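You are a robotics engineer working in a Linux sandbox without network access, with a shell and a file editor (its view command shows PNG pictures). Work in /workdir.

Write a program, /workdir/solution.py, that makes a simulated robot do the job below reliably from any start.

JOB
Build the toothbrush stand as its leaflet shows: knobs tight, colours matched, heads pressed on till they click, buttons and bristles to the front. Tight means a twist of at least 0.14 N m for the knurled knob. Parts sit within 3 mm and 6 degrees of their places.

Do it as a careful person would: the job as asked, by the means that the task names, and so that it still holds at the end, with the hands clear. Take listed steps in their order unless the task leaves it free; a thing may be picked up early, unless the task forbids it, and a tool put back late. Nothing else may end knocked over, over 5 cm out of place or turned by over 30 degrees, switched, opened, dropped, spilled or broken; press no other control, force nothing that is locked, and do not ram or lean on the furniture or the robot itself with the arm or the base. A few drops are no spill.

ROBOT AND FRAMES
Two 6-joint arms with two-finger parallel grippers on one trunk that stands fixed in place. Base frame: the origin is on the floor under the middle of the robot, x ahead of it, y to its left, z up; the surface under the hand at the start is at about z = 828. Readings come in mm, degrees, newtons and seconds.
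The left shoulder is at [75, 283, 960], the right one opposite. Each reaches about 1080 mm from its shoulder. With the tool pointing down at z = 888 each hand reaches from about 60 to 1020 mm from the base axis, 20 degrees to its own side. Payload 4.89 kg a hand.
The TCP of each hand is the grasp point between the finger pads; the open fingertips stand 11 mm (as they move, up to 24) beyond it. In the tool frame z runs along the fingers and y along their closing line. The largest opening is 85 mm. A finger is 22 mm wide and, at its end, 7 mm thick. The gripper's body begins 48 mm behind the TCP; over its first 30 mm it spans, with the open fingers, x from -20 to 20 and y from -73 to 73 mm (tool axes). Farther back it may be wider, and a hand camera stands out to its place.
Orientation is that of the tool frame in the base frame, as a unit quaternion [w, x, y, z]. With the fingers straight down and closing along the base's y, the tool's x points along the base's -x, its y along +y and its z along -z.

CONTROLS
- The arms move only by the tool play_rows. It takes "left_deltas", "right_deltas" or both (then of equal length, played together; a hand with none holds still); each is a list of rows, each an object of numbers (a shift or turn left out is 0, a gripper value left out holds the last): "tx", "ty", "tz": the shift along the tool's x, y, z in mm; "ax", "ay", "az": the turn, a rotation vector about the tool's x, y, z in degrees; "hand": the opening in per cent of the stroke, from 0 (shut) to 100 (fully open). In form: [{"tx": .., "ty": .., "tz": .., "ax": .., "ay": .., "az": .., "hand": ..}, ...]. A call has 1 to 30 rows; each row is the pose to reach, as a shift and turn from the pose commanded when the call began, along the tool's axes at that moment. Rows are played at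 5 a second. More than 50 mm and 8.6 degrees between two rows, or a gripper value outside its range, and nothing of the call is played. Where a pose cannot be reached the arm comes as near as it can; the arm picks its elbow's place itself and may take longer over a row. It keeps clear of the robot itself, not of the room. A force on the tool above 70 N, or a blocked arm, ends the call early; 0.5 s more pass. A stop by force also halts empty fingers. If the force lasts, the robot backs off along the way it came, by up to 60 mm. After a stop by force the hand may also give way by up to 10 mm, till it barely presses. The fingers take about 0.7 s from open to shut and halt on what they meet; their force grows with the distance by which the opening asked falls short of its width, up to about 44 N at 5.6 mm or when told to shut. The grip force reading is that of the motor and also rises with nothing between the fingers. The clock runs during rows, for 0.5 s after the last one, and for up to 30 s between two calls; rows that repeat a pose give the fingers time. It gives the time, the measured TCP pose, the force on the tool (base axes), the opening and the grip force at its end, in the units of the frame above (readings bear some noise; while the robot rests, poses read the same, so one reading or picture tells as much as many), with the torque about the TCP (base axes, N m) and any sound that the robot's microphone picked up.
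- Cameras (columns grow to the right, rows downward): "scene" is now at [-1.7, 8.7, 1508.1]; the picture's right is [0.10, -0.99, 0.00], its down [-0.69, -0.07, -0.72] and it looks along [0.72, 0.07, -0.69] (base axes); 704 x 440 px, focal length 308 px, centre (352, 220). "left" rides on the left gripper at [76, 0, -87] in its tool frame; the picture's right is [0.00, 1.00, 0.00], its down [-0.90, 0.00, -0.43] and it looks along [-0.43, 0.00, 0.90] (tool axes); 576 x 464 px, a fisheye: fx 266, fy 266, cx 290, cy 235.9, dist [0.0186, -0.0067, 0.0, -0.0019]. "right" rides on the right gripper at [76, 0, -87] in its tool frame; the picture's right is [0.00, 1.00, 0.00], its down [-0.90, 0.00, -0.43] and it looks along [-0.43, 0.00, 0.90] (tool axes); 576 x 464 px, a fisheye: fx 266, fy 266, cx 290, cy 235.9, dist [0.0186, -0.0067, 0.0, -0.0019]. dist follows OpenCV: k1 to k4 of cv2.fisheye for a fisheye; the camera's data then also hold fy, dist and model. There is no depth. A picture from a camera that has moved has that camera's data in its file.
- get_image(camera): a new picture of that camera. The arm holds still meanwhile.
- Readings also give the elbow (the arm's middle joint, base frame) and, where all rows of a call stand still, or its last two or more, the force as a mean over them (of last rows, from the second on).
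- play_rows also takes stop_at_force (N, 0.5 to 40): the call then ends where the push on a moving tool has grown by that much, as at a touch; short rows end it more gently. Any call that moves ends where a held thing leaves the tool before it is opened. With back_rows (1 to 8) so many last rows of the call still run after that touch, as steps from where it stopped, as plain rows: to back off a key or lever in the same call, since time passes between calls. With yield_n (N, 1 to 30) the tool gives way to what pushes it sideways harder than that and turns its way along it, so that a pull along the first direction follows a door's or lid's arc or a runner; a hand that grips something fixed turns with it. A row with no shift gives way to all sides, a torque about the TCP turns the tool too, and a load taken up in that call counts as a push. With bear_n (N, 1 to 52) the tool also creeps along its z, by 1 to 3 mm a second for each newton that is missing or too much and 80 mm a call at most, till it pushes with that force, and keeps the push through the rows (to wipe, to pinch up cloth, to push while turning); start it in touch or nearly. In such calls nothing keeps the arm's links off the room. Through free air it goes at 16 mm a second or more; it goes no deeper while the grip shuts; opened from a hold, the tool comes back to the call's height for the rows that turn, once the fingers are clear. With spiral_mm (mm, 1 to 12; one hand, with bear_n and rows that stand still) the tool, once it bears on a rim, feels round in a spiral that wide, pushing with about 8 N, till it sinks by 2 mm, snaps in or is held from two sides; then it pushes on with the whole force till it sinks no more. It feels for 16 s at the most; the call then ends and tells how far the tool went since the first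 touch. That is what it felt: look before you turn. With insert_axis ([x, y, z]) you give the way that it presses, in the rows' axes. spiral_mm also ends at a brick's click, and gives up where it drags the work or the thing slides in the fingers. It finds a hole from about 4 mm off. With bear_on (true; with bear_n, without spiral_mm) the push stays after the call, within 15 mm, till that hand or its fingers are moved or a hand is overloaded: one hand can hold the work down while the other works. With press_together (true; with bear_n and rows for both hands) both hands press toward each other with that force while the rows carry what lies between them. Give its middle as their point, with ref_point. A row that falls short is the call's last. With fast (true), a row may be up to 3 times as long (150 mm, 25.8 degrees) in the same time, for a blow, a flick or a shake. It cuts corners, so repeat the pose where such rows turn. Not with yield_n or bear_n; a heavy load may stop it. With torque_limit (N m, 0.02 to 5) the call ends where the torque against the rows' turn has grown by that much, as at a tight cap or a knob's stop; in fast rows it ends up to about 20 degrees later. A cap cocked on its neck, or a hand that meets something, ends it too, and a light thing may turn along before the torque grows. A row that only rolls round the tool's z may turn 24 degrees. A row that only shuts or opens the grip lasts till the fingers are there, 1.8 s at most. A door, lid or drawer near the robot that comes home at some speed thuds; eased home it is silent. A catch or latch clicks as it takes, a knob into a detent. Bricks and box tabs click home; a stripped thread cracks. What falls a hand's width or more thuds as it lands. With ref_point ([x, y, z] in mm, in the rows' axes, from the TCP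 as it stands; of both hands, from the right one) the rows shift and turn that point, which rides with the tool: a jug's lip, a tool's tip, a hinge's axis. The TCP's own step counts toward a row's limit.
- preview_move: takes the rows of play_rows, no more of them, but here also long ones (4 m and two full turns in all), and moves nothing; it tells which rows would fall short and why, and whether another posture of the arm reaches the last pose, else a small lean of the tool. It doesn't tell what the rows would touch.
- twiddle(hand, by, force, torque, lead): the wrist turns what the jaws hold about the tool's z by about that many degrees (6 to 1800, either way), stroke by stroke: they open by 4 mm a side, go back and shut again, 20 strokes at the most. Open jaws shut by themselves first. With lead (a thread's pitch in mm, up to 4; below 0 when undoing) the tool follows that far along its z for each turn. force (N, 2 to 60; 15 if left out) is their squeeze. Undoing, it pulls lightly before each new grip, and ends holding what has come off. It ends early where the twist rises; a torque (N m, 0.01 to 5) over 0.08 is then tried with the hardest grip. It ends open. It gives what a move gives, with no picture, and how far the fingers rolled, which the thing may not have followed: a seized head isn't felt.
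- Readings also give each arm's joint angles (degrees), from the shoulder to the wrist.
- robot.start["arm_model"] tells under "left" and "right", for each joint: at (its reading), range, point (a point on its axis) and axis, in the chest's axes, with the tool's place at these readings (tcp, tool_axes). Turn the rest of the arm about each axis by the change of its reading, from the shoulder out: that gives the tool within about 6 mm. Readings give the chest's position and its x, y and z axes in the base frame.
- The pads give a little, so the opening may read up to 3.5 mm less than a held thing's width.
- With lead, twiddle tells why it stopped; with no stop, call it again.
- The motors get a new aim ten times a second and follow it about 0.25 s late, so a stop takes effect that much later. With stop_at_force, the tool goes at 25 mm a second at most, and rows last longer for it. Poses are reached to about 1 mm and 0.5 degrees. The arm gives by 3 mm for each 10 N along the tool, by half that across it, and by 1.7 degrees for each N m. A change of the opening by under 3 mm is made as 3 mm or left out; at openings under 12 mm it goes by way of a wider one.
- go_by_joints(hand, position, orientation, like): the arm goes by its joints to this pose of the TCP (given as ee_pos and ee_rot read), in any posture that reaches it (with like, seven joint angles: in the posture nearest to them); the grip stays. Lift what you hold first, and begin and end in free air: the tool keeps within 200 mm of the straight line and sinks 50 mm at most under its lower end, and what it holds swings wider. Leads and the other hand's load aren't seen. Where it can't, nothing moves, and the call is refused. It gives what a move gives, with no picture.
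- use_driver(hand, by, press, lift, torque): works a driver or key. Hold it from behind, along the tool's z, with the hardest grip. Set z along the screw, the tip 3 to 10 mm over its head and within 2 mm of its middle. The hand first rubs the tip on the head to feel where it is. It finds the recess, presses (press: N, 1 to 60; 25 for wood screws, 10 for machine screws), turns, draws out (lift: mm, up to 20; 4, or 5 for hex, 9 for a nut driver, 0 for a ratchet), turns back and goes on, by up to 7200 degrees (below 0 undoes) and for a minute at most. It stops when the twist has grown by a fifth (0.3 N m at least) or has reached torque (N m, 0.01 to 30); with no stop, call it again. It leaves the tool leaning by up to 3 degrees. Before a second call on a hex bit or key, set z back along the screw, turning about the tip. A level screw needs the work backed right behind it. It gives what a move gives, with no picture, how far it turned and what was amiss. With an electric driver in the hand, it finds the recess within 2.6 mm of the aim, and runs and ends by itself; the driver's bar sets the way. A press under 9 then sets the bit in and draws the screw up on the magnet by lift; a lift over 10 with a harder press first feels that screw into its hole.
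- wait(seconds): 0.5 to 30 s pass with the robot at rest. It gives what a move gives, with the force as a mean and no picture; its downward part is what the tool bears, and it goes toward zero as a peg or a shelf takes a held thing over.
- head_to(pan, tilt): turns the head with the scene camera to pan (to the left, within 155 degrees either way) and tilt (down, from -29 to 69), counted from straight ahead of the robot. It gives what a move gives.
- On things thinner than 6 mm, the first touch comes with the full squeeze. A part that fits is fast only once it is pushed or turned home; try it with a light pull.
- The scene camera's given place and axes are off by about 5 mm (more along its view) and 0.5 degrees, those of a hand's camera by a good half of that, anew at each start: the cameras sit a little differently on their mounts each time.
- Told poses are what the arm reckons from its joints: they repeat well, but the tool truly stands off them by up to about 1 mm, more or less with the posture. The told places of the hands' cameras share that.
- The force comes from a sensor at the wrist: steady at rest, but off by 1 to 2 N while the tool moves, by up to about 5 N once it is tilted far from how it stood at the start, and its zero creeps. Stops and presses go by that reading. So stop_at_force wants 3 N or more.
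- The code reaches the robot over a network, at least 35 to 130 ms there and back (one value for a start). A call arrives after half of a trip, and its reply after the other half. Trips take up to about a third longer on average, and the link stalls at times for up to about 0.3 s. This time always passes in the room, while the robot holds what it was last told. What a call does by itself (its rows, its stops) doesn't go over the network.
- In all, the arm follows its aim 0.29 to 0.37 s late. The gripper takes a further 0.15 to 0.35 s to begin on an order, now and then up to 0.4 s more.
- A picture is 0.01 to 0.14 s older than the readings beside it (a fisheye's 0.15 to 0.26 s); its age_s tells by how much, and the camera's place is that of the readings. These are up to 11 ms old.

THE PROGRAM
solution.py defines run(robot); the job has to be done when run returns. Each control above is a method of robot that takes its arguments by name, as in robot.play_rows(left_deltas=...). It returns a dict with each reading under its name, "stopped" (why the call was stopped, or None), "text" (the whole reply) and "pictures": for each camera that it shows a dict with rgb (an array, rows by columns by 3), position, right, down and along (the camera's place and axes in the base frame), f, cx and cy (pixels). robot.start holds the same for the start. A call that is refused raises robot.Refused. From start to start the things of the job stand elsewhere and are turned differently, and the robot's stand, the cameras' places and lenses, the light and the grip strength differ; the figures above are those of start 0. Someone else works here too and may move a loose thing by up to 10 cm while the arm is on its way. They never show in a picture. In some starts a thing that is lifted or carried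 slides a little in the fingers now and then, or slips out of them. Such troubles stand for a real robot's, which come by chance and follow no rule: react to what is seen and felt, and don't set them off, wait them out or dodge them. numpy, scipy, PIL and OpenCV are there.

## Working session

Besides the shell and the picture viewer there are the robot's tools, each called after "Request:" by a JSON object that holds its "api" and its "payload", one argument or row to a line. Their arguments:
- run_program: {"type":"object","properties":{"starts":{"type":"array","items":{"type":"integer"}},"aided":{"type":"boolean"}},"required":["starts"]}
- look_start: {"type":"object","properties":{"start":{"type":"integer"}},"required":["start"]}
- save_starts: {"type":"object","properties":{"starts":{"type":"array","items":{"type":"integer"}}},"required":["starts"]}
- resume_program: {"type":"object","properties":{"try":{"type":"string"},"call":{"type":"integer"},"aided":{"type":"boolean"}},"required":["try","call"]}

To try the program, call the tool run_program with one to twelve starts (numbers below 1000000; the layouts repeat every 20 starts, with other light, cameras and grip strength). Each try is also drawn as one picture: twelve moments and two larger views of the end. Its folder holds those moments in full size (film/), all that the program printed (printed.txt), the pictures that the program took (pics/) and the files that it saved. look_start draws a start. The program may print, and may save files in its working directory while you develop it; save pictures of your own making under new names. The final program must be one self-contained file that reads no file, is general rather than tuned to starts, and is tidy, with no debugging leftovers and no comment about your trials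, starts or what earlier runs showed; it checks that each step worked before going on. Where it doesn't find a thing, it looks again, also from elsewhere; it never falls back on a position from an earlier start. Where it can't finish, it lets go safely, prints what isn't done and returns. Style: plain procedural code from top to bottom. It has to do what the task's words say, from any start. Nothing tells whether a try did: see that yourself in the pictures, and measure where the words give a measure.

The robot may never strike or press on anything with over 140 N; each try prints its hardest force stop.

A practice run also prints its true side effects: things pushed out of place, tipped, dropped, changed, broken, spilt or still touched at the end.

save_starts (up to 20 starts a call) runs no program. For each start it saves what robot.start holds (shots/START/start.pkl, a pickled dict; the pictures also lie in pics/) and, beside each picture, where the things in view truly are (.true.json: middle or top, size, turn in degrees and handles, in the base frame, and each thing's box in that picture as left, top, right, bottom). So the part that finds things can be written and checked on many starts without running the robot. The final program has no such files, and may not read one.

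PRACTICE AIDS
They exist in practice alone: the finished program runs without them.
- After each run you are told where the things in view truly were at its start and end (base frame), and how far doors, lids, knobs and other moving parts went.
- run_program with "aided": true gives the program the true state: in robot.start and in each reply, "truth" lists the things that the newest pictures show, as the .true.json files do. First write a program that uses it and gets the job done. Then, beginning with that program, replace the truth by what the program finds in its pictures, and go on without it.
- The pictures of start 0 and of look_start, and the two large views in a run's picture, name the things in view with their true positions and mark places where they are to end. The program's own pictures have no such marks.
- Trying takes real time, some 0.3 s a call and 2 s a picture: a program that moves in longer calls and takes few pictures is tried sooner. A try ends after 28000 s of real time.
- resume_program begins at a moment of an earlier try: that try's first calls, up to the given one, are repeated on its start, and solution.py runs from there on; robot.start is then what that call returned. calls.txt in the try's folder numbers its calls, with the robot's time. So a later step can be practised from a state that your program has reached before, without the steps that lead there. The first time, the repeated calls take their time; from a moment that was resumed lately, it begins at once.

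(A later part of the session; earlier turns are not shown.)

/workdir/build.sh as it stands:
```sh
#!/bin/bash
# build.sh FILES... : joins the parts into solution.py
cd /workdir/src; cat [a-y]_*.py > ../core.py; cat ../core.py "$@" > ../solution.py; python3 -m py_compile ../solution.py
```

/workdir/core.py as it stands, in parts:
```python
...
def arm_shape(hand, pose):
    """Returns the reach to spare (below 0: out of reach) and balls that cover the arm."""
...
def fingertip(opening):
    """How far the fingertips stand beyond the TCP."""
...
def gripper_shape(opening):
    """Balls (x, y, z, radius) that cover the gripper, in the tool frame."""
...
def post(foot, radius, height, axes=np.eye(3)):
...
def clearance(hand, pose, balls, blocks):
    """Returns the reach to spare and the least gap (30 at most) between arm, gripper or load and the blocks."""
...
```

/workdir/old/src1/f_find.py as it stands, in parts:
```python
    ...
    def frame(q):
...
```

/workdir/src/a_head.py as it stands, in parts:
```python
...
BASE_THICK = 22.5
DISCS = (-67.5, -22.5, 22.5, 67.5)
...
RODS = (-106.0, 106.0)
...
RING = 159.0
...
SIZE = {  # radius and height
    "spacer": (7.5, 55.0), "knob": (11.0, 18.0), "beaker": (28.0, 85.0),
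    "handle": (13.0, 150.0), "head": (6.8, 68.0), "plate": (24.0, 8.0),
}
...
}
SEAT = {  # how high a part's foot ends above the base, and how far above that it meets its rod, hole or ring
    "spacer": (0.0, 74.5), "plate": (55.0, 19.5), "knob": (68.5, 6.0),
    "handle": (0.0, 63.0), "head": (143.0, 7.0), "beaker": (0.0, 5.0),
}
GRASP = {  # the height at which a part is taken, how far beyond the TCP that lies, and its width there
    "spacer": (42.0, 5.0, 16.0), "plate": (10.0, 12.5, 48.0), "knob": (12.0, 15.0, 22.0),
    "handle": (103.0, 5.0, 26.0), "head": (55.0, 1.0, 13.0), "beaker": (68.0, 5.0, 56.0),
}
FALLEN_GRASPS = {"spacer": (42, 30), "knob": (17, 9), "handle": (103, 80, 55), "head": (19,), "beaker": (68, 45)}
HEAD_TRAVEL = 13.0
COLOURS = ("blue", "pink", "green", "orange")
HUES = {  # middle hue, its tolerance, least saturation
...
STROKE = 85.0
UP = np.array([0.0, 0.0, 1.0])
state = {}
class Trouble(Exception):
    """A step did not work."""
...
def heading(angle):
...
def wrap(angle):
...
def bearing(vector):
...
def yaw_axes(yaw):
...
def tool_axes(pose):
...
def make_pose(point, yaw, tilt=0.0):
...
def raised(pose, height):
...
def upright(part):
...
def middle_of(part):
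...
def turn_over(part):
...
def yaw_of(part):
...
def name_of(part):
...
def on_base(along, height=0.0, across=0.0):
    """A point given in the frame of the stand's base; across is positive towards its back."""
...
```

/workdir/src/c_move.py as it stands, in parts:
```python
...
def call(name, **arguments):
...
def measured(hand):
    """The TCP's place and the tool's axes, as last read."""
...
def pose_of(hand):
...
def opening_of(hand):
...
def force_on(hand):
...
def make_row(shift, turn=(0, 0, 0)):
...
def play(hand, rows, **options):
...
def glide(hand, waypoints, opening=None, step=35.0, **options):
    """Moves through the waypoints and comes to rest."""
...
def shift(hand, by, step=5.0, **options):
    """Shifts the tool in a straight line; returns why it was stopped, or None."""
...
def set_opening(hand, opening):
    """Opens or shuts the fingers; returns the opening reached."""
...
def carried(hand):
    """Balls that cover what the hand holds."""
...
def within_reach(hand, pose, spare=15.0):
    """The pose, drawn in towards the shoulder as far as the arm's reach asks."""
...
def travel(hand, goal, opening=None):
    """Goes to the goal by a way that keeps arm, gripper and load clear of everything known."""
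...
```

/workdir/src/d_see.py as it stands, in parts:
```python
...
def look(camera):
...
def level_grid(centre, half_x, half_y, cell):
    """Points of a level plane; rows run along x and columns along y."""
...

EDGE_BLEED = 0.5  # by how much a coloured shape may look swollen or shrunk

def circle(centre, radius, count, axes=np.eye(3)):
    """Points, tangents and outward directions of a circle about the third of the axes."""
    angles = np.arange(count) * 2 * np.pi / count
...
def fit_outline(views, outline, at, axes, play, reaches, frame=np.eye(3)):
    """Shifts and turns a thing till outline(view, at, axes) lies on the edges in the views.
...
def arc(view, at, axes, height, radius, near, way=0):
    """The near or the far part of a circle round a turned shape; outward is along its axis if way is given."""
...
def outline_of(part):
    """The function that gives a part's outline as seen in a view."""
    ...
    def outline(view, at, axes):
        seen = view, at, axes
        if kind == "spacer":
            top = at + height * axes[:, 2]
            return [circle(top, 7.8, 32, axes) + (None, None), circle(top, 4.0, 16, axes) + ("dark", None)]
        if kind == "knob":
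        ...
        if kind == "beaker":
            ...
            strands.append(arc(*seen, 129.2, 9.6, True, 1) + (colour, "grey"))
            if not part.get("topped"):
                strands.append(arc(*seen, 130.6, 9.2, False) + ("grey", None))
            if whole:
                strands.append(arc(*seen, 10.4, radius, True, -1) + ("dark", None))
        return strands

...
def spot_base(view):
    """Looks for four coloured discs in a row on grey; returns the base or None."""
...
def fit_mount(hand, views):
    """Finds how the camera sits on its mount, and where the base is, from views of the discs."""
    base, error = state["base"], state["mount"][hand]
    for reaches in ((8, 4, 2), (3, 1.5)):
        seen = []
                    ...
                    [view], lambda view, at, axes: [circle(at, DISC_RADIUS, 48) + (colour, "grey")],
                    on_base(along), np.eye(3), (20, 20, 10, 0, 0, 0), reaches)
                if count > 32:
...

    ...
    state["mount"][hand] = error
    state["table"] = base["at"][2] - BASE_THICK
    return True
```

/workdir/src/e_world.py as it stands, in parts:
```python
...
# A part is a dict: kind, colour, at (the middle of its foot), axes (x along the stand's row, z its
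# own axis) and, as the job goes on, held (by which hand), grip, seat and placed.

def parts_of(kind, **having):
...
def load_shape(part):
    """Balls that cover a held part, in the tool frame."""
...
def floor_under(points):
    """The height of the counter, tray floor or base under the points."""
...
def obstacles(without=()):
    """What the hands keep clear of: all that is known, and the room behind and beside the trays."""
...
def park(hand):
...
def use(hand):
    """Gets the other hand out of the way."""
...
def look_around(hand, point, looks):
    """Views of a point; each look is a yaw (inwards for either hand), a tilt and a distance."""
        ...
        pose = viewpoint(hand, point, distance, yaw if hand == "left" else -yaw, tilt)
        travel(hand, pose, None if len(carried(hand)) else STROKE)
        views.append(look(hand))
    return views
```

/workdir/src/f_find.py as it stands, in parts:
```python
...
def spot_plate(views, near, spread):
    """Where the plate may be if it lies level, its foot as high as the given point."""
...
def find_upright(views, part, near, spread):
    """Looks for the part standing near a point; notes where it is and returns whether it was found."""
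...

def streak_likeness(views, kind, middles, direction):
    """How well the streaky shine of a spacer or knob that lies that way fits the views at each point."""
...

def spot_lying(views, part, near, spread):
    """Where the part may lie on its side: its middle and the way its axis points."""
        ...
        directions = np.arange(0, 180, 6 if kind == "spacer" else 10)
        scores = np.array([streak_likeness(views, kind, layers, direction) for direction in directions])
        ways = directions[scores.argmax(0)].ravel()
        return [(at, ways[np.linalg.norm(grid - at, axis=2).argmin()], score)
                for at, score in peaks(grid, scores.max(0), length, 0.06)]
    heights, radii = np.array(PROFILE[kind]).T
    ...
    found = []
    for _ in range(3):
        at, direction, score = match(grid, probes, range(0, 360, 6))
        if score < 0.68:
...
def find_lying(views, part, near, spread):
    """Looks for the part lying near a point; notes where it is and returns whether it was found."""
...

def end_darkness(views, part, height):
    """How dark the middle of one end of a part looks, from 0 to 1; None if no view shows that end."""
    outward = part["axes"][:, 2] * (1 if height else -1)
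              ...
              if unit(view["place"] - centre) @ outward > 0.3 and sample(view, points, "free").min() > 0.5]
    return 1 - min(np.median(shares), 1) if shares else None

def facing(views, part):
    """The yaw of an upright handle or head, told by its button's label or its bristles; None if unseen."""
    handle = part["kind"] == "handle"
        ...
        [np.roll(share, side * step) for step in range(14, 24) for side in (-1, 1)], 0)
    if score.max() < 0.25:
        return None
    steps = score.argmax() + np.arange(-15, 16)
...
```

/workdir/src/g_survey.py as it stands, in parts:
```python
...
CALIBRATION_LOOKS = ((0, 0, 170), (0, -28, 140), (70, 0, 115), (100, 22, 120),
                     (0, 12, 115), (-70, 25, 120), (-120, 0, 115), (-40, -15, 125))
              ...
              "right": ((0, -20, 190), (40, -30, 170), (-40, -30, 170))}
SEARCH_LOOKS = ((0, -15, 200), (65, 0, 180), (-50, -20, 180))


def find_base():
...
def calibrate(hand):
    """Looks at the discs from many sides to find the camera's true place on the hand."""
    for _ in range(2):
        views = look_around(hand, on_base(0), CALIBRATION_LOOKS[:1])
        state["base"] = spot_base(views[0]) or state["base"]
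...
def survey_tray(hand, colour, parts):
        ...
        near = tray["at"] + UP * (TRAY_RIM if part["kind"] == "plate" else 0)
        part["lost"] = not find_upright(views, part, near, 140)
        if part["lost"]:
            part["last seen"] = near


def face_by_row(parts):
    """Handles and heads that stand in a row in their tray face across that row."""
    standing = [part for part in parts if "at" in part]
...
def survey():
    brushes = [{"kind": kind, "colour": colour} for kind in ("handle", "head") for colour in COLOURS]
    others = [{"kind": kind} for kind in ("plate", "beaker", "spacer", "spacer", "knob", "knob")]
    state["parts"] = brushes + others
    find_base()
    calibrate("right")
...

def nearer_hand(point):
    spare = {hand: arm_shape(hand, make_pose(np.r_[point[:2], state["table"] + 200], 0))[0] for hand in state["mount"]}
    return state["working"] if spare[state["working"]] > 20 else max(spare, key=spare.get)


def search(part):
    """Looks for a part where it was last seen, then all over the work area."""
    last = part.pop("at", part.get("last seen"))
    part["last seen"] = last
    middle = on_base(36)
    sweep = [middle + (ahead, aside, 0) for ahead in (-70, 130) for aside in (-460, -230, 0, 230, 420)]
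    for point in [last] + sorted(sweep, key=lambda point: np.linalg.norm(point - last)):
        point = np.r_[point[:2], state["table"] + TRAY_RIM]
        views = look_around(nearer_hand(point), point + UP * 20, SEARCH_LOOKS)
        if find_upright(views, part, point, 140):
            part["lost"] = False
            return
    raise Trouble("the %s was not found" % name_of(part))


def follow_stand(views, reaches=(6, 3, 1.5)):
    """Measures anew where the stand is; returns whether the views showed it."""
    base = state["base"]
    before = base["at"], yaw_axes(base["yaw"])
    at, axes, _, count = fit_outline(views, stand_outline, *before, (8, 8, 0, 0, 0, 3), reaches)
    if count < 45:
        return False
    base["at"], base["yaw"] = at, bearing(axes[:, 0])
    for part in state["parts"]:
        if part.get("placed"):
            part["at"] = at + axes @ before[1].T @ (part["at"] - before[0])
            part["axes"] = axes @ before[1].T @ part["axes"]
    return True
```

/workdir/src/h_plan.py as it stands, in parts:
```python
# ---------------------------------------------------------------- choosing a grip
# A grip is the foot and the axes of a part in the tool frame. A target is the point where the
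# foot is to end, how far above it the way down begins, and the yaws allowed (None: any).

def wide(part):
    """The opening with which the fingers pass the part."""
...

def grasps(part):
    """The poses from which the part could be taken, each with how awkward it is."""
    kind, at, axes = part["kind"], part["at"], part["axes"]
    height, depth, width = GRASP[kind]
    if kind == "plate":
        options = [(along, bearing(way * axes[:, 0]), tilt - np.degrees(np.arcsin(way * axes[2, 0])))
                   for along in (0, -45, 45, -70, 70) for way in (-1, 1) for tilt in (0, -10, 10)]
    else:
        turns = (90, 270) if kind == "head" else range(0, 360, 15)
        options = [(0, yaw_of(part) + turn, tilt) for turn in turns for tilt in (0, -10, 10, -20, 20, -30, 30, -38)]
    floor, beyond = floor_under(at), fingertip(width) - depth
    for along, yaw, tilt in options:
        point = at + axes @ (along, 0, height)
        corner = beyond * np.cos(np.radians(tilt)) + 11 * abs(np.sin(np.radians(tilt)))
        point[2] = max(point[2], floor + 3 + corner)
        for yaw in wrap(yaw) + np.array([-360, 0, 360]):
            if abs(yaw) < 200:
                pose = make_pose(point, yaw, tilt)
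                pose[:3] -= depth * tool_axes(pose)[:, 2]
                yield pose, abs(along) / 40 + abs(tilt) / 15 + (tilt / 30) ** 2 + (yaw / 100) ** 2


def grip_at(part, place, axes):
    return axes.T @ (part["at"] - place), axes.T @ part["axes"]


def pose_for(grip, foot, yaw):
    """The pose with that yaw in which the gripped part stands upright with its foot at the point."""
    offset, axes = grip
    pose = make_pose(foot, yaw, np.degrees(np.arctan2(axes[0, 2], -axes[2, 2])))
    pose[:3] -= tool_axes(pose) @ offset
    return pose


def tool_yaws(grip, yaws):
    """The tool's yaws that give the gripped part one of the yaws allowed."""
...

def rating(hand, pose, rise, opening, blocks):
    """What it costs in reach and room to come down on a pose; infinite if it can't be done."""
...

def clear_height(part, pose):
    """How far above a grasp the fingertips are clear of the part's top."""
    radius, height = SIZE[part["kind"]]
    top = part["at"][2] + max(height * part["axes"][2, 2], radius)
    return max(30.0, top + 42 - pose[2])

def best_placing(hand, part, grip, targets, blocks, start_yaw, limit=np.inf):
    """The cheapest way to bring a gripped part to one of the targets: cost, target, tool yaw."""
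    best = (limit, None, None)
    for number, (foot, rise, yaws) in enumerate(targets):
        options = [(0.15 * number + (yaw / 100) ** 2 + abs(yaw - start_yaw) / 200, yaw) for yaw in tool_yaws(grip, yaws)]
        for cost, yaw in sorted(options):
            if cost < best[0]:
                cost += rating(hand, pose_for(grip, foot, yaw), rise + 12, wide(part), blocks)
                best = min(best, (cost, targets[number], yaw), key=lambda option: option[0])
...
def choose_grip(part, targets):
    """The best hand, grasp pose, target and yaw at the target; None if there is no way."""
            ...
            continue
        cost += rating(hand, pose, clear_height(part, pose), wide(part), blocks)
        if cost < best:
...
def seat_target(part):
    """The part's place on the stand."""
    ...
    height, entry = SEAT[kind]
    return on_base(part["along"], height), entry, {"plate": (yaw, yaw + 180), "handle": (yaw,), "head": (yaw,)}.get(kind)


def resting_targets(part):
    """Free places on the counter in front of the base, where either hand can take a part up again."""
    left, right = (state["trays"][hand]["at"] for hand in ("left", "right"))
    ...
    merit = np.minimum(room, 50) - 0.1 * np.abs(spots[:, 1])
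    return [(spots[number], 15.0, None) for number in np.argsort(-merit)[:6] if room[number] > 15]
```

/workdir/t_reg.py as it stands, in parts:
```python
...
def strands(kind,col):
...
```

```bash
cd /workdir && cp -r src old/src4 && python3 - <<'EOF'
import re
def sub(path, old, new, count=1):
    s=open(path).read(); assert old in s, (path, old[:60]); open(path,'w').write(s.replace(old,new,count))

# ---- a_head
sub('src/a_head.py','HEAD_TRAVEL = 13.0\n','TRAVEL = {"head": 13.0, "knob": 5.5}  # how much farther a seated part is pressed or screwed\n')
sub('src/a_head.py','''SEAT = {  # how high a part's foot ends above the base, and how far above that it meets its rod, hole or ring''','''SEAT = {  # how high a part's foot is set above the base, and how far above that it meets its rod, hole or ring''')

# ---- d_see: a failed calibration leaves the base as it was
sub('src/d_see.py','''    base, error = state["base"], state["mount"][hand]
    for reaches''','''    base, error = dict(state["base"]), state["mount"][hand]
    for reaches''')
sub('src/d_see.py','''                    on_base(along), np.eye(3), (20, 20, 10, 0, 0, 0), reaches)''','''                    base["at"] + along * heading(base["yaw"]), np.eye(3), (20, 20, 10, 0, 0, 0), reaches)''')
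sub('src/d_see.py','''    state["table"] = base["at"][2] - BASE_THICK
''','''    state.update(base=base, table=base["at"][2] - BASE_THICK)
''')
sub('src/d_see.py','''EDGE_BLEED = 0.5  # by how much a coloured shape may look swollen or shrunk

def''','''EDGE_BLEED = 0.5  # by how much a coloured shape may look swollen or shrunk


def''')

# ---- e_world
sub('src/e_world.py','''        travel(hand, pose, None if len(carried(hand)) else STROKE)
        views.append(look(hand))
    return views''','''        if arm_shape(hand, pose)[0] > 0:
            travel(hand, pose, None if len(carried(hand)) else STROKE)
            views.append(look(hand))
    if not views:
        raise Trouble("the %s hand cannot look there" % hand)
    return views''')
sub('src/e_world.py','''# own axis) and, as the job goes on, held (by which hand), grip, seat and placed.''','''# own axis) and, as the job goes on: along (its place on the base), held (by which hand), grip,
# lost, fallen, placed (on its seat) and done (home and fast).''')

# ---- f_find
s=open('src/f_find.py').read()
a=s.index('def streak_likeness'); b=s.index('def spot_lying')
s=s[:a]+'''def streak_likeness(layers, kind, direction):
    """How well the streaky shine of a spacer or knob that lies that way fits each view's layers at each point."""
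    length, half = SIZE[kind][1], {"spacer": 5.0, "knob": 7.5}[kind]
    offsets = level_grid(np.zeros(3), length // 2 + 14, length // 2 + 14, 1.0) @ yaw_axes(direction)
    along, across = np.abs(offsets[..., 0]), np.abs(offsets[..., 1])
    zones = [(along < length / 2 - 1) & (across < half) & (side * offsets[..., 1] >= 0) & (end * offsets[..., 0] >= 0)
             for side in (-1, 1) for end in (-1, 1)]
    zones.append((np.abs(along - length / 2 - 9) < 4) & (across < half))
    zones.append((along < length / 2) & (np.abs(across - half - 9) < 2))
    c, s, _ = heading(direction)
    total, seen = 0.0, 0.3
    for slope_x, slope_y, grey, free in layers:
        crosswise, lengthwise = np.minimum(np.abs([slope_y * c - slope_x * s, slope_x * c + slope_y * s]) / 0.12, 1)
        total, seen = total + (crosswise - 1.5 * lengthwise) * grey * free, seen + free
    means = [cv2.filter2D((total / seen).astype(np.float32), -1, (zone / zone.sum()).astype(np.float32)) for zone in zones]
    return np.min(means[:4], 0) - np.maximum(np.max(means[4:], 0), 0)


'''+s[b:]
s=s.replace('streak_likeness(views, kind, layers, direction)','streak_likeness(layers, kind, direction)').replace('scores.max(0), length, 0.06)','scores.max(0), length, 0.13)')
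s=s.replace('''def end_darkness(''','''def find_anyhow(views, part, near, spread):
    """Looks for the part near a point, however it may have come to rest."""
    if part["kind"] == "plate":
        return any(find_upright(views, part, np.r_[near[:2], state["table"] + height], spread) for height in (12, 88))
    return find_upright(views, part, near, spread) or find_lying(views, part, near, spread)


def end_darkness(''')
open('src/f_find.py','w').write(s)

# ---- g_survey
s=open('src/g_survey.py').read()
s=s.replace('''SEARCH_LOOKS = ((0, -15, 200), (65, 0, 180), (-50, -20, 180))
''','''SEARCH_LOOKS = ((0, -15, 200), (65, 0, 180), (-50, -20, 180))
CLOSE_LOOKS = ((135, -25, 120), (45, -25, 120), (0, 10, 110), (-45, -25, 120), (-135, -25, 120))
''')
s=s.replace('''    for _ in range(2):
        views = look_around(hand, on_base(0), CALIBRATION_LOOKS[:1])''','''    for _ in range(3):
        views = look_around(hand, on_base(0), CALIBRATION_LOOKS[:1])''')
s=s.replace('''        part["lost"] = not find_upright(views, part, near, 140)
        if part["lost"]:
            part["last seen"] = near
''','''        part["last seen"] = near
        part["lost"] = not find_upright(views, part, near, 140)
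        if part["kind"] in HOLDERS and not part["lost"]:
            state["holders"].append(post(part["at"], *HOLDERS[part["kind"]]))
''')
a=s.index('def nearer_hand')
s=s[:a]+'''def nearer_hand(point):
    spare = {hand: arm_shape(hand, make_pose(np.r_[point[:2], state["table"] + 200], 0))[0] for hand in state["mount"]}
    return state["working"] if spare[state["working"]] > 60 else max(spare, key=spare.get)


def examine(part):
    """Looks at a roughly found part from all round: just where it is, which end is which, where it faces."""
    kind, middle = part["kind"], middle_of(part)
    views = look_around(nearer_hand(middle), middle, CLOSE_LOOKS)
    if not find_anyhow(views, part, middle, 25):
        return False
    if kind == "knob" or (kind == "beaker" and not upright(part)):
        foot, top = (end_darkness(views, part, height) for height in (0, SIZE[kind][1]))
        if (top > foot) == (kind == "knob"):
            turn_over(part)
    moved = part.get("fallen") or np.linalg.norm(part["at"] - part["last seen"]) > 4
    if kind in ("handle", "head") and upright(part) and moved:
        part["axes"] = yaw_axes(facing(views, part))
    return True


def search(part):
    """Looks for a part where it was last seen, then all over the work area; returns whether it was found."""
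    last = part["last seen"] = part.pop("at", part["last seen"])
    sweep = [on_base(36) + (ahead, aside, 0) for ahead in (-140, 90) for aside in (-460, -230, 0, 230, 420)]
    for point in [last] + sorted(sweep, key=lambda point: np.linalg.norm(point - last)):
        point = np.r_[point[:2], state["table"] + 40]
        try:
            if find_anyhow(look_around(nearer_hand(point), point, SEARCH_LOOKS), part, point, 150) and examine(part):
                part.update(lost=False, fallen=not upright(part))
                return True
        except Trouble as trouble:
            print("Looking elsewhere:", trouble)
        part.pop("at", None)
    return False


def follow_stand(views, guesses=()):
    """Measures the stand anew, from where it was and from any guesses; returns whether the views showed it."""
    base = state["base"]
    before = base["at"], yaw_axes(base["yaw"])
    fits = [fit_outline(views, stand_outline, *guess, (8, 8, 0, 0, 0, 3), (6, 3, 1.5)) for guess in (before, *guesses)]
    at, axes, _, count = max(fits, key=lambda fit: fit[3])
    if count < 45:
        return False
    base["at"], base["yaw"] = at, bearing(axes[:, 0])
    for part in state["parts"]:
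        if part.get("placed"):
            part["at"] = at + axes @ before[1].T @ (part["at"] - before[0])
            part["axes"] = axes @ before[1].T @ part["axes"]
    return True


def locate_stand(hand):
    """Looks for the stand from farther off, in case it has been moved; returns the views taken."""
    views, level = [], UP * SEAT["plate"][0]
    for yaw in (0, 50, -50):
        views += look_around(hand, on_base(36) + level + (30, 0, 0), ((yaw, -20, 170),))
        if parts_of("plate", placed=True):
            ends = heading(state["base"]["yaw"])
            guesses = [(at - level, yaw_axes(bearing(axes[:, 0] * (axes[:, 0] @ ends))))
                       for at, axes in spot_plate(views, on_base(0) + level, 110)]
        else:
            guesses = [(base["at"], yaw_axes(base["yaw"])) for base in [spot_base(views[-1])] if base]
        if follow_stand(views, guesses):
            break
    return views
'''
open('src/g_survey.py','w').write(s)
sub('src/a_head.py','COLOURS = (','HOLDERS = {"handle": (17.5, 22.0), "head": (2.5, 16.0)}  # radius and height of what holds them in their tray\nCOLOURS = (')
sub('src/f_find.py','''from 0 to 1; None if no view shows that end."""''','''from 0 to 1; middling if no view shows that end."""''')
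sub('src/f_find.py','''if shares else None''','''if shares else 0.3''')
sub('src/f_find.py','''    """The yaw of an upright handle or head, told by its button's label or its bristles; None if unseen."""''','''    """The yaw of an upright handle or head, told by its button's label or its bristles if they are seen."""''')
sub('src/f_find.py','''    if score.max() < 0.25:
        return None''','''    if score.max() < 0.15:
        return yaw_of(part)''')

# ---- h_plan
s=open('src/h_plan.py').read()
s=s.replace('''# A grip is the foot and the axes of a part in the tool frame. A target is the point where the
# foot is to end, how far above it the way down begins, and the yaws allowed (None: any).''','''# A grip is the foot and the axes of a part in the tool frame. A target is the point where the
# foot is to end, how far above it the way down begins, the yaws allowed (None: any) and the
# part's lean (0: it stands, 90 either way: it lies).''')
a=s.index('def grasps'); b=s.index('def grip_at')
s=s[:a]+'''def grasps(part):
    """The poses from which the part could be taken, each with how awkward it is."""
    kind, at, axes = part["kind"], part["at"], part["axes"]
    height, depth, width = GRASP[kind]
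    radius, length = SIZE[kind]
    lying = abs(axes[2, 2]) < 0.7
    if kind == "plate":
        options = [((along, 0, height), abs(along) / 40, bearing(way * axes[:, 0]),
                    tilt - np.degrees(np.arcsin(way * axes[2, 0])))
                   for along in (0, -45, 45, -70, 70) for way in (-1, 1) for tilt in (0, -10, 10)]
    elif upright(part):
        options = [((0, 0, height), 0, yaw_of(part) + turn, tilt) for tilt in (0, -10, 10, -20, 20, -30, 30, -38)
                   for turn in ((90, 270) if kind == "head" else range(0, 360, 15))]
    elif lying:
        options = [((0, 0, height), number, bearing(way * axes[:, 2]), tilt) for way in (-1, 1)
                   for number, height in enumerate(FALLEN_GRASPS[kind]) for tilt in range(-35, 56, 10)]
    else:
        options = [((0, 0, length - height), 0, yaw, tilt) for yaw in range(0, 360, 30) for tilt in (-35, 55)]
    beyond = fingertip(width) - depth if kind == "plate" or upright(part) else 2.0
    floor = floor_under(middle_of(part))
    for offset, cost, yaw, tilt in options:
        point = at + axes @ offset
        corner = beyond * np.cos(np.radians(tilt)) + 11 * abs(np.sin(np.radians(tilt)))
        point[2] = corner + max(floor + 2.5, point[2] - (3 + 0.45 * radius if lying else corner))
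        for yaw in wrap(yaw) + np.array([-360, 0, 360]):
            if abs(yaw) < 200:
                pose = make_pose(point, yaw, tilt)
                pose[:3] -= (fingertip(width) - beyond) * tool_axes(pose)[:, 2]
                yield pose, cost + abs(tilt) / 15 + (tilt / 30) ** 2 + (yaw / 100) ** 2


'''+s[b:]
a=s.index('def pose_for'); b=s.index('def tool_yaws')
s=s[:a]+'''def pose_for(grip, foot, yaw, lean=0.0):
    """The pose with that yaw in which the gripped part stands upright, or leans, with its foot at the point."""
    offset, axes = grip
    pose = make_pose(foot, yaw, wrap(np.degrees(np.arctan2(axes[0, 2], -axes[2, 2])) + lean))
    pose[:3] -= tool_axes(pose) @ offset
    return pose


'''+s[b:]
a=s.index('def rating'); b=s.index('def clear_height')
s=s[:a]+'''def rating(hand, pose, rise, balls, blocks):
    """What it costs in reach and room to come down on a pose; infinite if it can't be done."""
    spare = min(arm_shape(hand, pose)[0], arm_shape(hand, raised(pose, rise))[0])
    if abs(pose[4]) > 70 or spare < 2 or clearance(hand, pose, balls, blocks)[1] < 1.5:
        return np.inf
    gap = min(clearance(hand, raised(pose, height), balls, blocks)[1] for height in (12, 40))
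    return np.inf if gap < 3 else max(0, 25 - spare) / 15 + max(0, 14 - gap) / 3


'''+s[b:]
s=s.replace('''    top = part["at"][2] + max(height * part["axes"][2, 2], radius)
''','''    top = middle_of(part)[2] + max(height / 2 * abs(part["axes"][2, 2]), radius)
''')
s=s.replace('''    for number, (foot, rise, yaws) in enumerate(targets):
''','''    for number, (foot, rise, yaws, lean) in enumerate(targets):
        balls = gripper_shape(wide(part))
        if lean:
            balls = np.r_[balls, load_shape(dict(part, grip=grip))]
''')
s=s.replace('rating(hand, pose_for(grip, foot, yaw), rise + 12, wide(part), blocks)','rating(hand, pose_for(grip, foot, yaw, lean), rise + 12, balls, blocks)')
s=s.replace('rating(hand, pose, clear_height(part, pose), wide(part), blocks)','rating(hand, pose, clear_height(part, pose), gripper_shape(wide(part)), blocks)')
s=s.replace('''    return on_base(part["along"], height), entry, {"plate": (yaw, yaw + 180), "handle": (yaw,), "head": (yaw,)}.get(kind)''','''    yaws = {"plate": (yaw, yaw + 180), "handle": (yaw,), "head": (yaw,)}.get(kind)
    return on_base(part["along"], height), entry, yaws, 0''')
s=s.replace('''def resting_targets(part):
    """Free places on the counter in front of the base, where either hand can take a part up again."""''','''def resting_targets(part, lying=False):
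    """Free places on the counter in front of the base, where either hand can take a part up again."""''')
s=s.replace('''    return [(spots[number], 15.0, None) for number in np.argsort(-merit)[:6] if room[number] > 15]''','''    spots = [spots[number] for number in np.argsort(-merit)[:6] if room[number] > 15]
    if lying:
        return [(spot + UP * (SIZE[part["kind"]][0] + 4), 15.0, None, lean) for spot in spots for lean in (-90, 90)]
    return [(spot, 15.0, None, 0) for spot in spots]''')
open('src/h_plan.py','w').write(s)
EOF
cat > src/i_handle.py <<'EOF'


# ---------------------------------------------------------------- taking and placing

NUDGES = [np.zeros(3)] * 2 + [radius * heading(angle + first) for radius, first in ((1.6, 0), (3.0, 30))
                              for angle in (0, 180, 60, -120, -60, 120)]
GRIP_PLAY = {  # how far a part may well sit off in the fingers: ahead, aside, up, and turned about those
    "spacer": (0.7, 0.7, 3, 0, 0, 0), "knob": (0.7, 0.7, 3, 0, 0, 0), "plate": (4, 3, 2, 0.5, 4, 2),
    "handle": (1.5, 1.5, 3, 0.5, 1.5, 0), "head": (1, 1.5, 2, 0.5, 0.5, 0), "beaker": (3, 1.5, 2, 0.5, 2, 0),
}
SEAT_PLAY = {  # the same on the stand
    "spacer": (0.7, 0.7, 3, 0, 0, 0), "knob": (0.5, 0.5, 4, 0, 0, 0), "plate": (4, 4, 4, 2, 2, 2),
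    "handle": (0.4, 0.4, 4, 1, 1, 0), "head": (1.5, 1.5, 3, 0.3, 0.3, 0), "beaker": (1.5, 1.5, 3, 0.3, 0.3, 0),
}
SEATED_WITHIN = {"spacer": 12.0, "plate": 5.0, "handle": 5.0, "knob": 2.8, "head": 3.0, "beaker": 2.5}


def holds(hand, part):
    return -3.6 < opening_of(hand) - GRASP[part["kind"]][2] < 4


def in_hand(part):
    """Notes and returns where the held part's foot now is."""
    place, axes = measured(part["held"])
    part["at"], part["axes"] = place + axes @ part["grip"][0], axes @ part["grip"][1]
    return part["at"]


def look_again(hand, part):
    """Looks at a part from just above, and at the beaker if it is near; returns how far they have moved."""
    views, moves = [look(hand)], []
    for thing in [part] + parts_of("beaker", placed=False, lost=False):
        before = thing["at"]
        if thing is part and not find_upright(views, part, before, 25):
            raise Trouble("the %s is not where it was" % name_of(part))
        if thing is not part and np.linalg.norm(before - part["at"]) < 220:
            find_upright(views, thing, before, 105)
        moves.append(np.linalg.norm(thing["at"] - before))
    return max(moves)


def take(hand, part, pose, fresh):
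    """Grips the part, after one more look unless it was just seen. Returns False if things have moved."""
    use(hand)
    height, before = clear_height(part, pose), part["at"]
    travel(hand, raised(pose, height), wide(part))
    if not fresh and look_again(hand, part) > 6:
        return False
    pose = pose + np.r_[part["at"] - before, 0, 0]
    glide(hand, [raised(pose, height - 14), pose], step=14, stop_at_force=10)
    set_opening(hand, 0)
    if not holds(hand, part):
        part.setdefault("missed", []).append(middle_of(part))
        raise Trouble("the fingers missed the %s" % name_of(part))
    offset, axes = grip_at(part, *measured(hand))
    squared = Rotation.align_vectors([axes[:, 2] * (1, 0, 1)], [axes[:, 2]])[0].as_matrix()
    part.update(held=hand, grip=(offset * (1, 0, 1), squared @ axes))  # the pads centre and square it
    return True


def lift(hand, height):
    glide(hand, [within_reach(hand, raised(pose_of(hand), height), 0)], step=15 if len(carried(hand)) else 25)


def measure_grip(view, part):
    """Measures how the part sits in the fingers, if the view shows it."""
    hand = part["held"]
    in_hand(part)
    at, axes, share, _ = fit_outline([view], outline_of(part), part["at"], part["axes"], GRIP_PLAY[part["kind"]],
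                                     (5, 2.5, 1.5), yaw_axes(pose_of(hand)[3]))
    if share > 0.25:
        part.update(at=at, axes=axes)
        part["grip"] = grip_at(part, *measured(hand))


def poise(part, foot, yaw, yaws):
    """Brings the held part upright, its foot to the point, turned to whichever yaw allowed is nearest."""
    hand, plate = part["held"], part["kind"] == "plate"
    if yaws is not None:
        yaw = min(tool_yaws(part["grip"], yaws), key=lambda option: abs(option - yaw), default=yaw)
    glide(hand, [pose_for(part["grip"], foot, yaw)], step=20)
    for _ in range(3):
        miss, twist = foot - in_hand(part), plate * (yaw - pose_of(hand)[3])
        if np.hypot(miss[0], miss[1]) + 1.85 * abs(twist) < (0.85 if plate else 0.65):
            break
        if plate:
            glide(hand, [pose_of(hand) + np.r_[miss, twist, 0]])
        else:
            shift(hand, miss)


def feel_down(part, level, force):
    """Lowers the held part till it touches; returns how far above the level its foot then is."""
    hand = part["held"]
    shift(hand, UP * (level - in_hand(part)[2]), stop_at_force=force)
    if not holds(hand, part):
        raise Trouble("the %s slipped out" % name_of(part))
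    return in_hand(part)[2] - level


def hover(part, yaw):
    """Carries the held part to just above its place, finding the stand anew if need be; returns a view from there."""
    hand, kind = part["held"], part["kind"]
    for again in (False, True):
        if again:
            locate_stand(hand)
        foot, entry, _, _ = seat_target(part)
        pose = pose_for(part["grip"], foot + UP * (entry + 12), yaw)
        if kind == "plate":  # held beside the discs, so as not to hide them
            pose[:3] -= 70 * heading(yaw + 90) * np.sign(heading(yaw + 90)[0])
        travel(hand, pose)
        view = look(hand)
        if follow_stand([view]) or kind == "beaker":  # the beaker hides most of the stand
            break
    return view


def aim(view, part):
    """Measures the held part in the view; returns where its foot is to go."""
    measure_grip(view, part)
    foot = seat_target(part)[0]
    if part["kind"] == "head":
        handle = parts_of("handle", colour=part["colour"])[0]
        at, axes, share, _ = fit_outline([view], outline_of(handle), seat_target(handle)[0], np.eye(3),
                                         (1.5, 1.5, 0, 0.7, 0.7, 0), (5, 2.5, 1.5))
        if share > 0.3:
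            foot = at + axes[:, 2] * SEAT["head"][0]
    return foot


def insert(part, yaw):
    """Carries the held part to the stand and lowers it into its place, feeling for the way in."""
    hand, kind = part["held"], part["kind"]
    foot = aim(hover(part, yaw), part)
    _, entry, yaws, _ = seat_target(part)
    if kind == "plate":
        glide(hand, [pose_for(part["grip"], foot + UP * (entry + 12), yaw)])
    for attempt, nudge in enumerate(NUDGES):
        if attempt == 1 and kind != "plate":
            view = look(hand)
            follow_stand([view])
            foot = aim(view, part)
        poise(part, foot + UP * (entry + 3) + yaw_axes(yaw) @ nudge, yaw, yaws)
        if kind == "plate" and not plate_starts(part, foot[2] + entry):
            short = entry
        else:
            short = feel_down(part, foot[2] - 3, 4) - 3
        if 2 < short < entry - 12:  # well in, but rubbing: give way sideways and push harder
            shift(hand, 0.3 * force_on(hand) * (1, 1, 0))
            short = feel_down(part, foot[2] - 3, 9) - 3
        if short < SEATED_WITHIN[kind]:
            return
        lift(hand, entry + 4 - short)
    raise Trouble("the %s does not go into its place" % name_of(part))


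def plate_starts(part, level):
    """Lowers the plate a little way onto the rods; returns whether both have entered."""
    hand, lean = part["held"], part["grip"][1][:, 2]
    short = feel_down(part, level - 6, 3)
    measure_grip(look(hand), part)
    return short < 2.5 and np.degrees(np.linalg.norm(part["grip"][1][:, 2] - lean)) < 1.2


def let_go(part):
    """Opens the fingers and lifts them clear of the part."""
    hand = part["held"]
    in_hand(part)
    part["held"] = False
    set_opening(hand, wide(part))
    lift(hand, clear_height(part, pose_of(hand)))


def set_down(part, target, yaw):
    """Stands or lays the held part on the counter."""
    foot, _, _, lean = target
    travel(part["held"], pose_for(part["grip"], foot + UP * 22, yaw, lean))
    feel_down(part, foot[2] - 14, 4)
    let_go(part)
    part["at"][2] = foot[2]
    part["lost"] = bool(part.get("fallen"))
    if not lean:
        part["axes"] = yaw_axes(yaw_of(part))


def inspect(views, part):
    """Notes whether the views show the part on its seat (placed), and home and fast there (done)."""
    kind = part["kind"]
    travel_left = TRAVEL.get(kind, 0.0)
    home, square = seat_target(part)[0] - UP * travel_left, yaw_axes(state["base"]["yaw"])
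    outline = outline_of(dict(part, axes=square))
    fits = [fit_outline(views, outline, home + UP * rise, square, SEAT_PLAY[kind], (6, 3, 1.5))
            for rise in {0.0, travel_left}]
    at, axes, share, _ = max(fits, key=lambda fit: fit[3])
    off, rise = np.linalg.norm((at - home)[:2]), at[2] - home[2]
    part["placed"] = bool(share > 0.3 and off < 4 and -4 < rise < travel_left + 4 and axes[2, 2] > 0.998)
    part["done"] = part["placed"] and rise < 4 and (kind != "knob" or part.get("tight", False))
    if part["placed"]:
        part.update(at=np.r_[at[:2], home[2] if part["done"] else at[2]], axes=axes)


def press_head(part):
    """Presses the head, which rests on its shaft, down till it clicks."""
    if not part.get("held"):
        hand, pose, _, _ = plan_for(part)
        take(hand, part, pose, True)
    hand = part["held"]
    for push in (TRAVEL["head"] + 8, 7, 6, 5, 5, 4, 4):
        shift(hand, -UP * push, step=6)
        if "snap" in state["reply"]["text"] or "click" in state["reply"]["text"] or force_on(hand)[2] > 50:
            break
    shift(hand, UP * 0.5 * max(force_on(hand)[2], 0), step=8)


def roll(hand, by, **options):
    count = int(np.ceil(abs(by) / 24))
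    return play(hand, [make_row((0, 0, 0), (0, 0, by * k / count)) for k in range(1, count + 1)], **options)


def room_to_turn(knob):
    """The hand that can best turn the knob, the middle of the yaws open to it, and their span."""
    blocks, point = obstacles([knob]), on_base(knob["along"], SEAT["knob"][0] + 28)
    balls, sweeps = gripper_shape(32), {}
    for hand in state["mount"]:
        yaws = [yaw for yaw in range(-230, 231, 5)
                if min(np.subtract(clearance(hand, make_pose(point, yaw), balls, blocks), (3, 4))) > 0]
        sweeps[hand] = max(np.split(yaws, np.flatnonzero(np.diff(yaws) > 5) + 1), key=len)
    hand = max(sweeps, key=lambda hand: len(sweeps[hand]) + 20 * (hand == state["working"] and len(sweeps[hand]) > 30))
    if len(sweeps[hand]) < 16:
        raise Trouble("there is no room to turn the knob")
    return hand, (sweeps[hand][0] + sweeps[hand][-1]) / 2, min(312.0, np.ptp(sweeps[hand]) - 10)


def tighten(knob):
    """Spins the knob down its rod with long, light strokes, then twists it tight."""
    hand, middle, sweep = room_to_turn(knob)
    if knob.get("held") == hand and abs(pose_of(hand)[4]) < 3:
        knob["held"] = False
        set_opening(hand, 32)
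    else:
        if knob.get("held"):
            let_go(knob)
        use(hand)
        yaw = np.clip(0, middle - sweep / 2, middle + sweep / 2)
        travel(hand, within_reach(hand, make_pose(on_base(knob["along"], SEAT["knob"][0] + 63), yaw), 0), 32)
        follow_stand([look(hand)])
        pose = make_pose(on_base(knob["along"], SEAT["knob"][0] + 28), yaw)
        glide(hand, [raised(pose, 22), pose], step=12, stop_at_force=10)
    point, turned, stopped = on_base(knob["along"], SEAT["knob"][0] + 28), 0.0, None
    while turned + sweep < 5.3 * 360 and not stopped:
        roll(hand, pose_of(hand)[3] - middle - sweep / 2)
        glide(hand, [make_pose(point - UP * turned / 360, middle + sweep / 2)])
        if set_opening(hand, 20) < 20.4:
            raise Trouble("the knob is not on its rod")
        stopped = roll(hand, sweep, torque_limit=0.1)["stopped"]
        turned += middle + sweep / 2 - pose_of(hand)[3]
        set_opening(hand, 32)
    roll(hand, pose_of(hand)[3] - middle)
    glide(hand, [make_pose(point - UP * turned / 360, middle)])
    for _ in range(3):
        knob["tight"] = "torque asked" in call("twiddle", hand=hand, by=900, lead=1.0, torque=0.2)["text"]
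        if knob["tight"]:
            break
    lift(hand, 45)


def plan_for(part):
    """How to take the part: straight to its seat if possible, else to a place from where that will be."""
    standing = upright(part) or part["kind"] == "plate"
    plan = choose_grip(part, [seat_target(part)]) if standing else None
    plan = plan or choose_grip(part, resting_targets(part))
    if not plan and not standing:
        plan = choose_grip(part, resting_targets(part, lying=True))
    if not plan:
        raise Trouble("there is no way to take the %s" % name_of(part))
    return plan


def advance(part, fresh):
    """Takes the part a step on: to a better place for a new grip, or to its seat, where it is made fast."""
    kind = part["kind"]
    if not part.get("placed"):
        hand, pose, target, yaw = plan_for(part)
        if not take(hand, part, pose, fresh):
            return
        lift(hand, 35)
        if np.linalg.norm(target[0] - seat_target(part)[0]) > 1:
            set_down(part, target, yaw)
            return
        insert(part, yaw)
        in_hand(part)
        part["placed"] = True
    if kind == "knob":
        tighten(part)
    if kind == "head":
        press_head(part)
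    if part.get("held"):
        let_go(part)
    views = [look(state["working"])]
    if kind == "beaker":
        views += locate_stand(state["working"])
    inspect(views, part)
    if not part["done"]:
        raise Trouble("the %s is not seen to be home" % name_of(part))


def recover(part):
    """Frees the hand after a mishap, and finds out where the stand is and whether the part is on it."""
    hand, kind = state["working"], part["kind"]
    call("wait", seconds=1.0)
    seat, entry, _, _ = seat_target(part)
    if part.get("held"):
        in_hand(part)
    near_seat = "at" in part and np.linalg.norm((part["at"] - seat)[:2]) < 60
    if part.get("held") and holds(hand, part) and not part.get("placed"):
        lift(hand, max(25, near_seat * (seat[2] + entry + 12 - part["at"][2])))
        targets = resting_targets(part) + resting_targets(part, lying=True)
        _, target, yaw = best_placing(hand, part, part["grip"], targets, obstacles(), pose_of(hand)[3])
        if target is not None:
            part["fallen"] = part.get("fallen") or bool(target[3])
            set_down(part, target, yaw)
            locate_stand(hand)
            return
        feel_down(part, state["table"], 4)
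    part.update(fallen=bool(part.get("fallen") or part.get("held") or near_seat), held=False, lost=True)
    set_opening(hand, max(wide(part), opening_of(hand)))
    lift(hand, 60)
    if near_seat:
        views = locate_stand(hand)
        inspect(views + look_around(hand, seat + UP * SIZE[kind][1] / 2, SEAT_LOOKS), part)
        part["lost"] = not part["placed"]


def install(part, along):
    """Brings a part to its place on the stand and makes it fast; tries again after a mishap."""
    part["along"], mishap = along, False
    for _ in range(12):
        try:
            if mishap:
                recover(part)
            mishap, fresh = False, part["lost"]
            if part.get("done") or (part["lost"] and not search(part)):
                return
            advance(part, fresh)
        except Trouble as trouble:
            print("Mishap:", trouble)
            mishap = True
    if mishap:
        recover(part)
EOF
cat > src/j_main.py <<'EOF'


# ---------------------------------------------------------------- the job

def begin(robot):
    state.clear()
    start, hands = robot.start, ("left", "right")
    parts = [{"kind": kind} for kind in ("spacer", "spacer", "plate", "knob", "knob")]
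    parts += [{"kind": kind, "colour": colour} for kind in ("handle", "head") for colour in COLOURS]
    state.update(robot=robot, reply=start, parts=parts + [{"kind": "beaker"}], shapes={}, trays={}, holders=[],
                 table=828.0, working=None, mount={hand: np.zeros(6) for hand in hands},
                 shoulder={hand: np.add(start["chest position"], start["arm_model"][hand]["point"][0]) for hand in hands})


def build():
    """The leaflet's steps. What rests on a part that is missing is left out."""
    survey()
    rods = sorted(RODS, key=lambda along: -on_base(along)[1])
    for kind, order, places in (("spacer", 1, rods), ("plate", 0, [0.0]), ("knob", 0, rods)):
        parts = sorted(parts_of(kind), key=lambda part: -part.get("at", part["last seen"])[order])
        for along, part in zip(places, parts):
            install(part, along)
            if not part.get("placed"):
                return
    discs = sorted(zip(DISCS, state["base"]["colours"]), key=lambda disc: -on_base(disc[0])[1])
    for along, colour in discs:
        install(parts_of("handle", colour=colour)[0], along)
    for along, colour in discs:
        if parts_of("handle", colour=colour, done=True):
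            install(parts_of("head", colour=colour)[0], along)
    install(parts_of("beaker")[0], RING)


def withdraw():
    """Puts down what is still held and takes the hand out of the way."""
    for part in state["parts"]:
        if part.get("held"):
            shift(part["held"], UP * (state["table"] - in_hand(part)[2]), stop_at_force=4)
            let_go(part)
    park(state["working"])


def run(robot):
    begin(robot)
    for stage in (build, withdraw):
        try:
            stage()
        except Trouble as trouble:
            print("Stopped:", trouble)
    missing = [name_of(part) for part in state["parts"] if not part.get("done")]
    print("Not done: " + ", ".join(missing) if missing else "The stand is built.")
EOF
python3 - <<'EOF'
def sub(path, old, new, count=1):
    s=open(path).read(); assert old in s, (path, old[:60]); open(path,'w').write(s.replace(old,new,count))
sub('/workdir/src/g_survey.py','''    brushes = [{"kind": kind, "colour": colour} for kind in ("handle", "head") for colour in COLOURS]
    others = [{"kind": kind} for kind in ("plate", "beaker", "spacer", "spacer", "knob", "knob")]
    state["parts"] = brushes + others
''','''    """Calibrates both hands' cameras on the base and finds the trays and all the parts."""
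    brushes = parts_of("handle") + parts_of("head")
    others = [part for kind in ("plate", "beaker", "spacer", "knob") for part in parts_of(kind)]
''')
sub('/workdir/src/g_survey.py','CLOSE_LOOKS =','SEAT_LOOKS = ((40, -20, 120), (-40, -20, 120))\nCLOSE_LOOKS =')
sub('/workdir/src/d_see.py','''            if not part.get("topped"):
                strands.append(arc(*seen, 130.6, 9.2, False) + ("grey", None))
''','''            strands.append(arc(*seen, 130.6, 9.2, False) + ("grey", None))
''')
EOF
grep -n "topped\|HEAD_TRAVEL" src/*.py; python3 -c "import scipy; print(scipy.__version__)"; cat t_base.py
```

```text
src/c_move.py:44:    """Plays the poses as rows; returns why the arm was stopped, or None."""
src/c_move.py:52:        if play(hand, rows, **options)["stopped"]:
src/c_move.py:53:            return state["reply"]["stopped"]
src/c_move.py:75:    stopped = play_poses(hand, poses[1:] + poses[-1:], opening, **options)
src/c_move.py:76:    if stopped:
src/c_move.py:77:        raise Trouble("the %s hand was stopped: %s" % (hand, stopped))
src/c_move.py:81:    """Shifts the tool in a straight line; returns why it was stopped, or None."""
src/c_move.py:85:    return play(hand, rows + rows[-1:], **options)["stopped"]
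src/i_handle.py:249:    point, turned, stopped = on_base(knob["along"], SEAT["knob"][0] + 28), 0.0, None
src/i_handle.py:250:    while turned + sweep < 5.3 * 360 and not stopped:
src/i_handle.py:255:        stopped = roll(hand, sweep, torque_limit=0.1)["stopped"]
src/j_main.py:49:            print("Stopped:", trouble)
src/z_phys.py:28:            if not state['reply']['stopped']: break
src/z_phys.py:50:        if state['reply']['stopped']: break
1.16.1
import core as C, numpy as np, time
from devlib import start
from dev_truth2 import load as truth
def setup(st):
    C.state.clear(); C.state.update(reply=st,shapes={},table=828.,mount={h:np.zeros(6) for h in('left','right')},level={},holders=[],
      shoulder={h:np.array(st['chest position'])+np.array(st['arm_model'][h]['point'][0]) for h in('left','right')})
if __name__=='__main__':
  for s in range(20):
    st=start(s); setup(st); b=[t for t in truth(s) if 'base' in t['name']][0]
    c=np.r_[b['centre'][:2],850.5]-36*C.heading(b['yaw']); out=[]
    for cam in('scene','left','right'):
        v=C.make_view(st['pictures'][cam]) if cam=='scene' else C.hand_view(cam,st['pictures'][cam])
        t=time.time(); r=C.spot_base(v)
        out.append('none' if r is None else f"{(r['at']-c)[:2].round()} {C.wrap(r['yaw']-b['yaw']):.0f} {''.join(x[0] for x in r['colours'])}")
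    print(s,out,round(time.time()-t,2), [(C.pose_of(h).round(1)[3:], np.round(C.arm_shape(h,C.pose_of(h))[1][3,:3])) for h in('left',)] if s<2 else '')
```

```bash
cd /workdir && wc -l src/*.py && grep -n "^def " src/g_survey.py src/i_handle.py src/j_main.py | cut -c1-110 && ./build.sh z_none.py && python3 -m pyflakes solution.py 2>&1 | head
```

```text
  127 src/a_head.py
   91 src/b_arm.py
  141 src/c_move.py
  308 src/d_see.py
  111 src/e_world.py
  236 src/f_find.py
  151 src/g_survey.py
  137 src/h_plan.py
  349 src/i_handle.py
   51 src/j_main.py
   30 src/z_data.py
    1 src/z_none.py
  129 src/z_phys.py
 1862 total
src/g_survey.py:14:def find_base():
src/g_survey.py:25:def calibrate(hand):
src/g_survey.py:35:def survey_tray(hand, colour, parts):
src/g_survey.py:57:def face_by_row(parts):
src/g_survey.py:70:def survey():
src/g_survey.py:85:def nearer_hand(point):
src/g_survey.py:90:def examine(part):
src/g_survey.py:106:def search(part):
src/g_survey.py:122:def follow_stand(views, guesses=()):
src/g_survey.py:138:def locate_stand(hand):
src/i_handle.py:18:def holds(hand, part):
src/i_handle.py:22:def in_hand(part):
src/i_handle.py:29:def look_again(hand, part):
src/i_handle.py:42:def take(hand, part, pose, fresh):
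src/i_handle.py:61:def lift(hand, height):
src/i_handle.py:65:def measure_grip(view, part):
src/i_handle.py:76:def poise(part, foot, yaw, yaws):
src/i_handle.py:92:def feel_down(part, level, force):
src/i_handle.py:101:def hover(part, yaw):
src/i_handle.py:118:def aim(view, part):
src/i_handle.py:131:def insert(part, yaw):
src/i_handle.py:157:def plate_starts(part, level):
src/i_handle.py:165:def let_go(part):
src/i_handle.py:174:def set_down(part, target, yaw):
src/i_handle.py:186:def inspect(views, part):
src/i_handle.py:202:def press_head(part):
src/i_handle.py:215:def roll(hand, by, **options):
src/i_handle.py:220:def room_to_turn(knob):
src/i_handle.py:234:def tighten(knob):
src/i_handle.py:267:def plan_for(part):
src/i_handle.py:279:def advance(part, fresh):
src/i_handle.py:307:def recover(part):
src/i_handle.py:334:def install(part, along):
src/j_main.py:5:def begin(robot):
src/j_main.py:15:def build():
src/j_main.py:34:def withdraw():
src/j_main.py:43:def run(robot):
python3.13: No module named pyflakes
```

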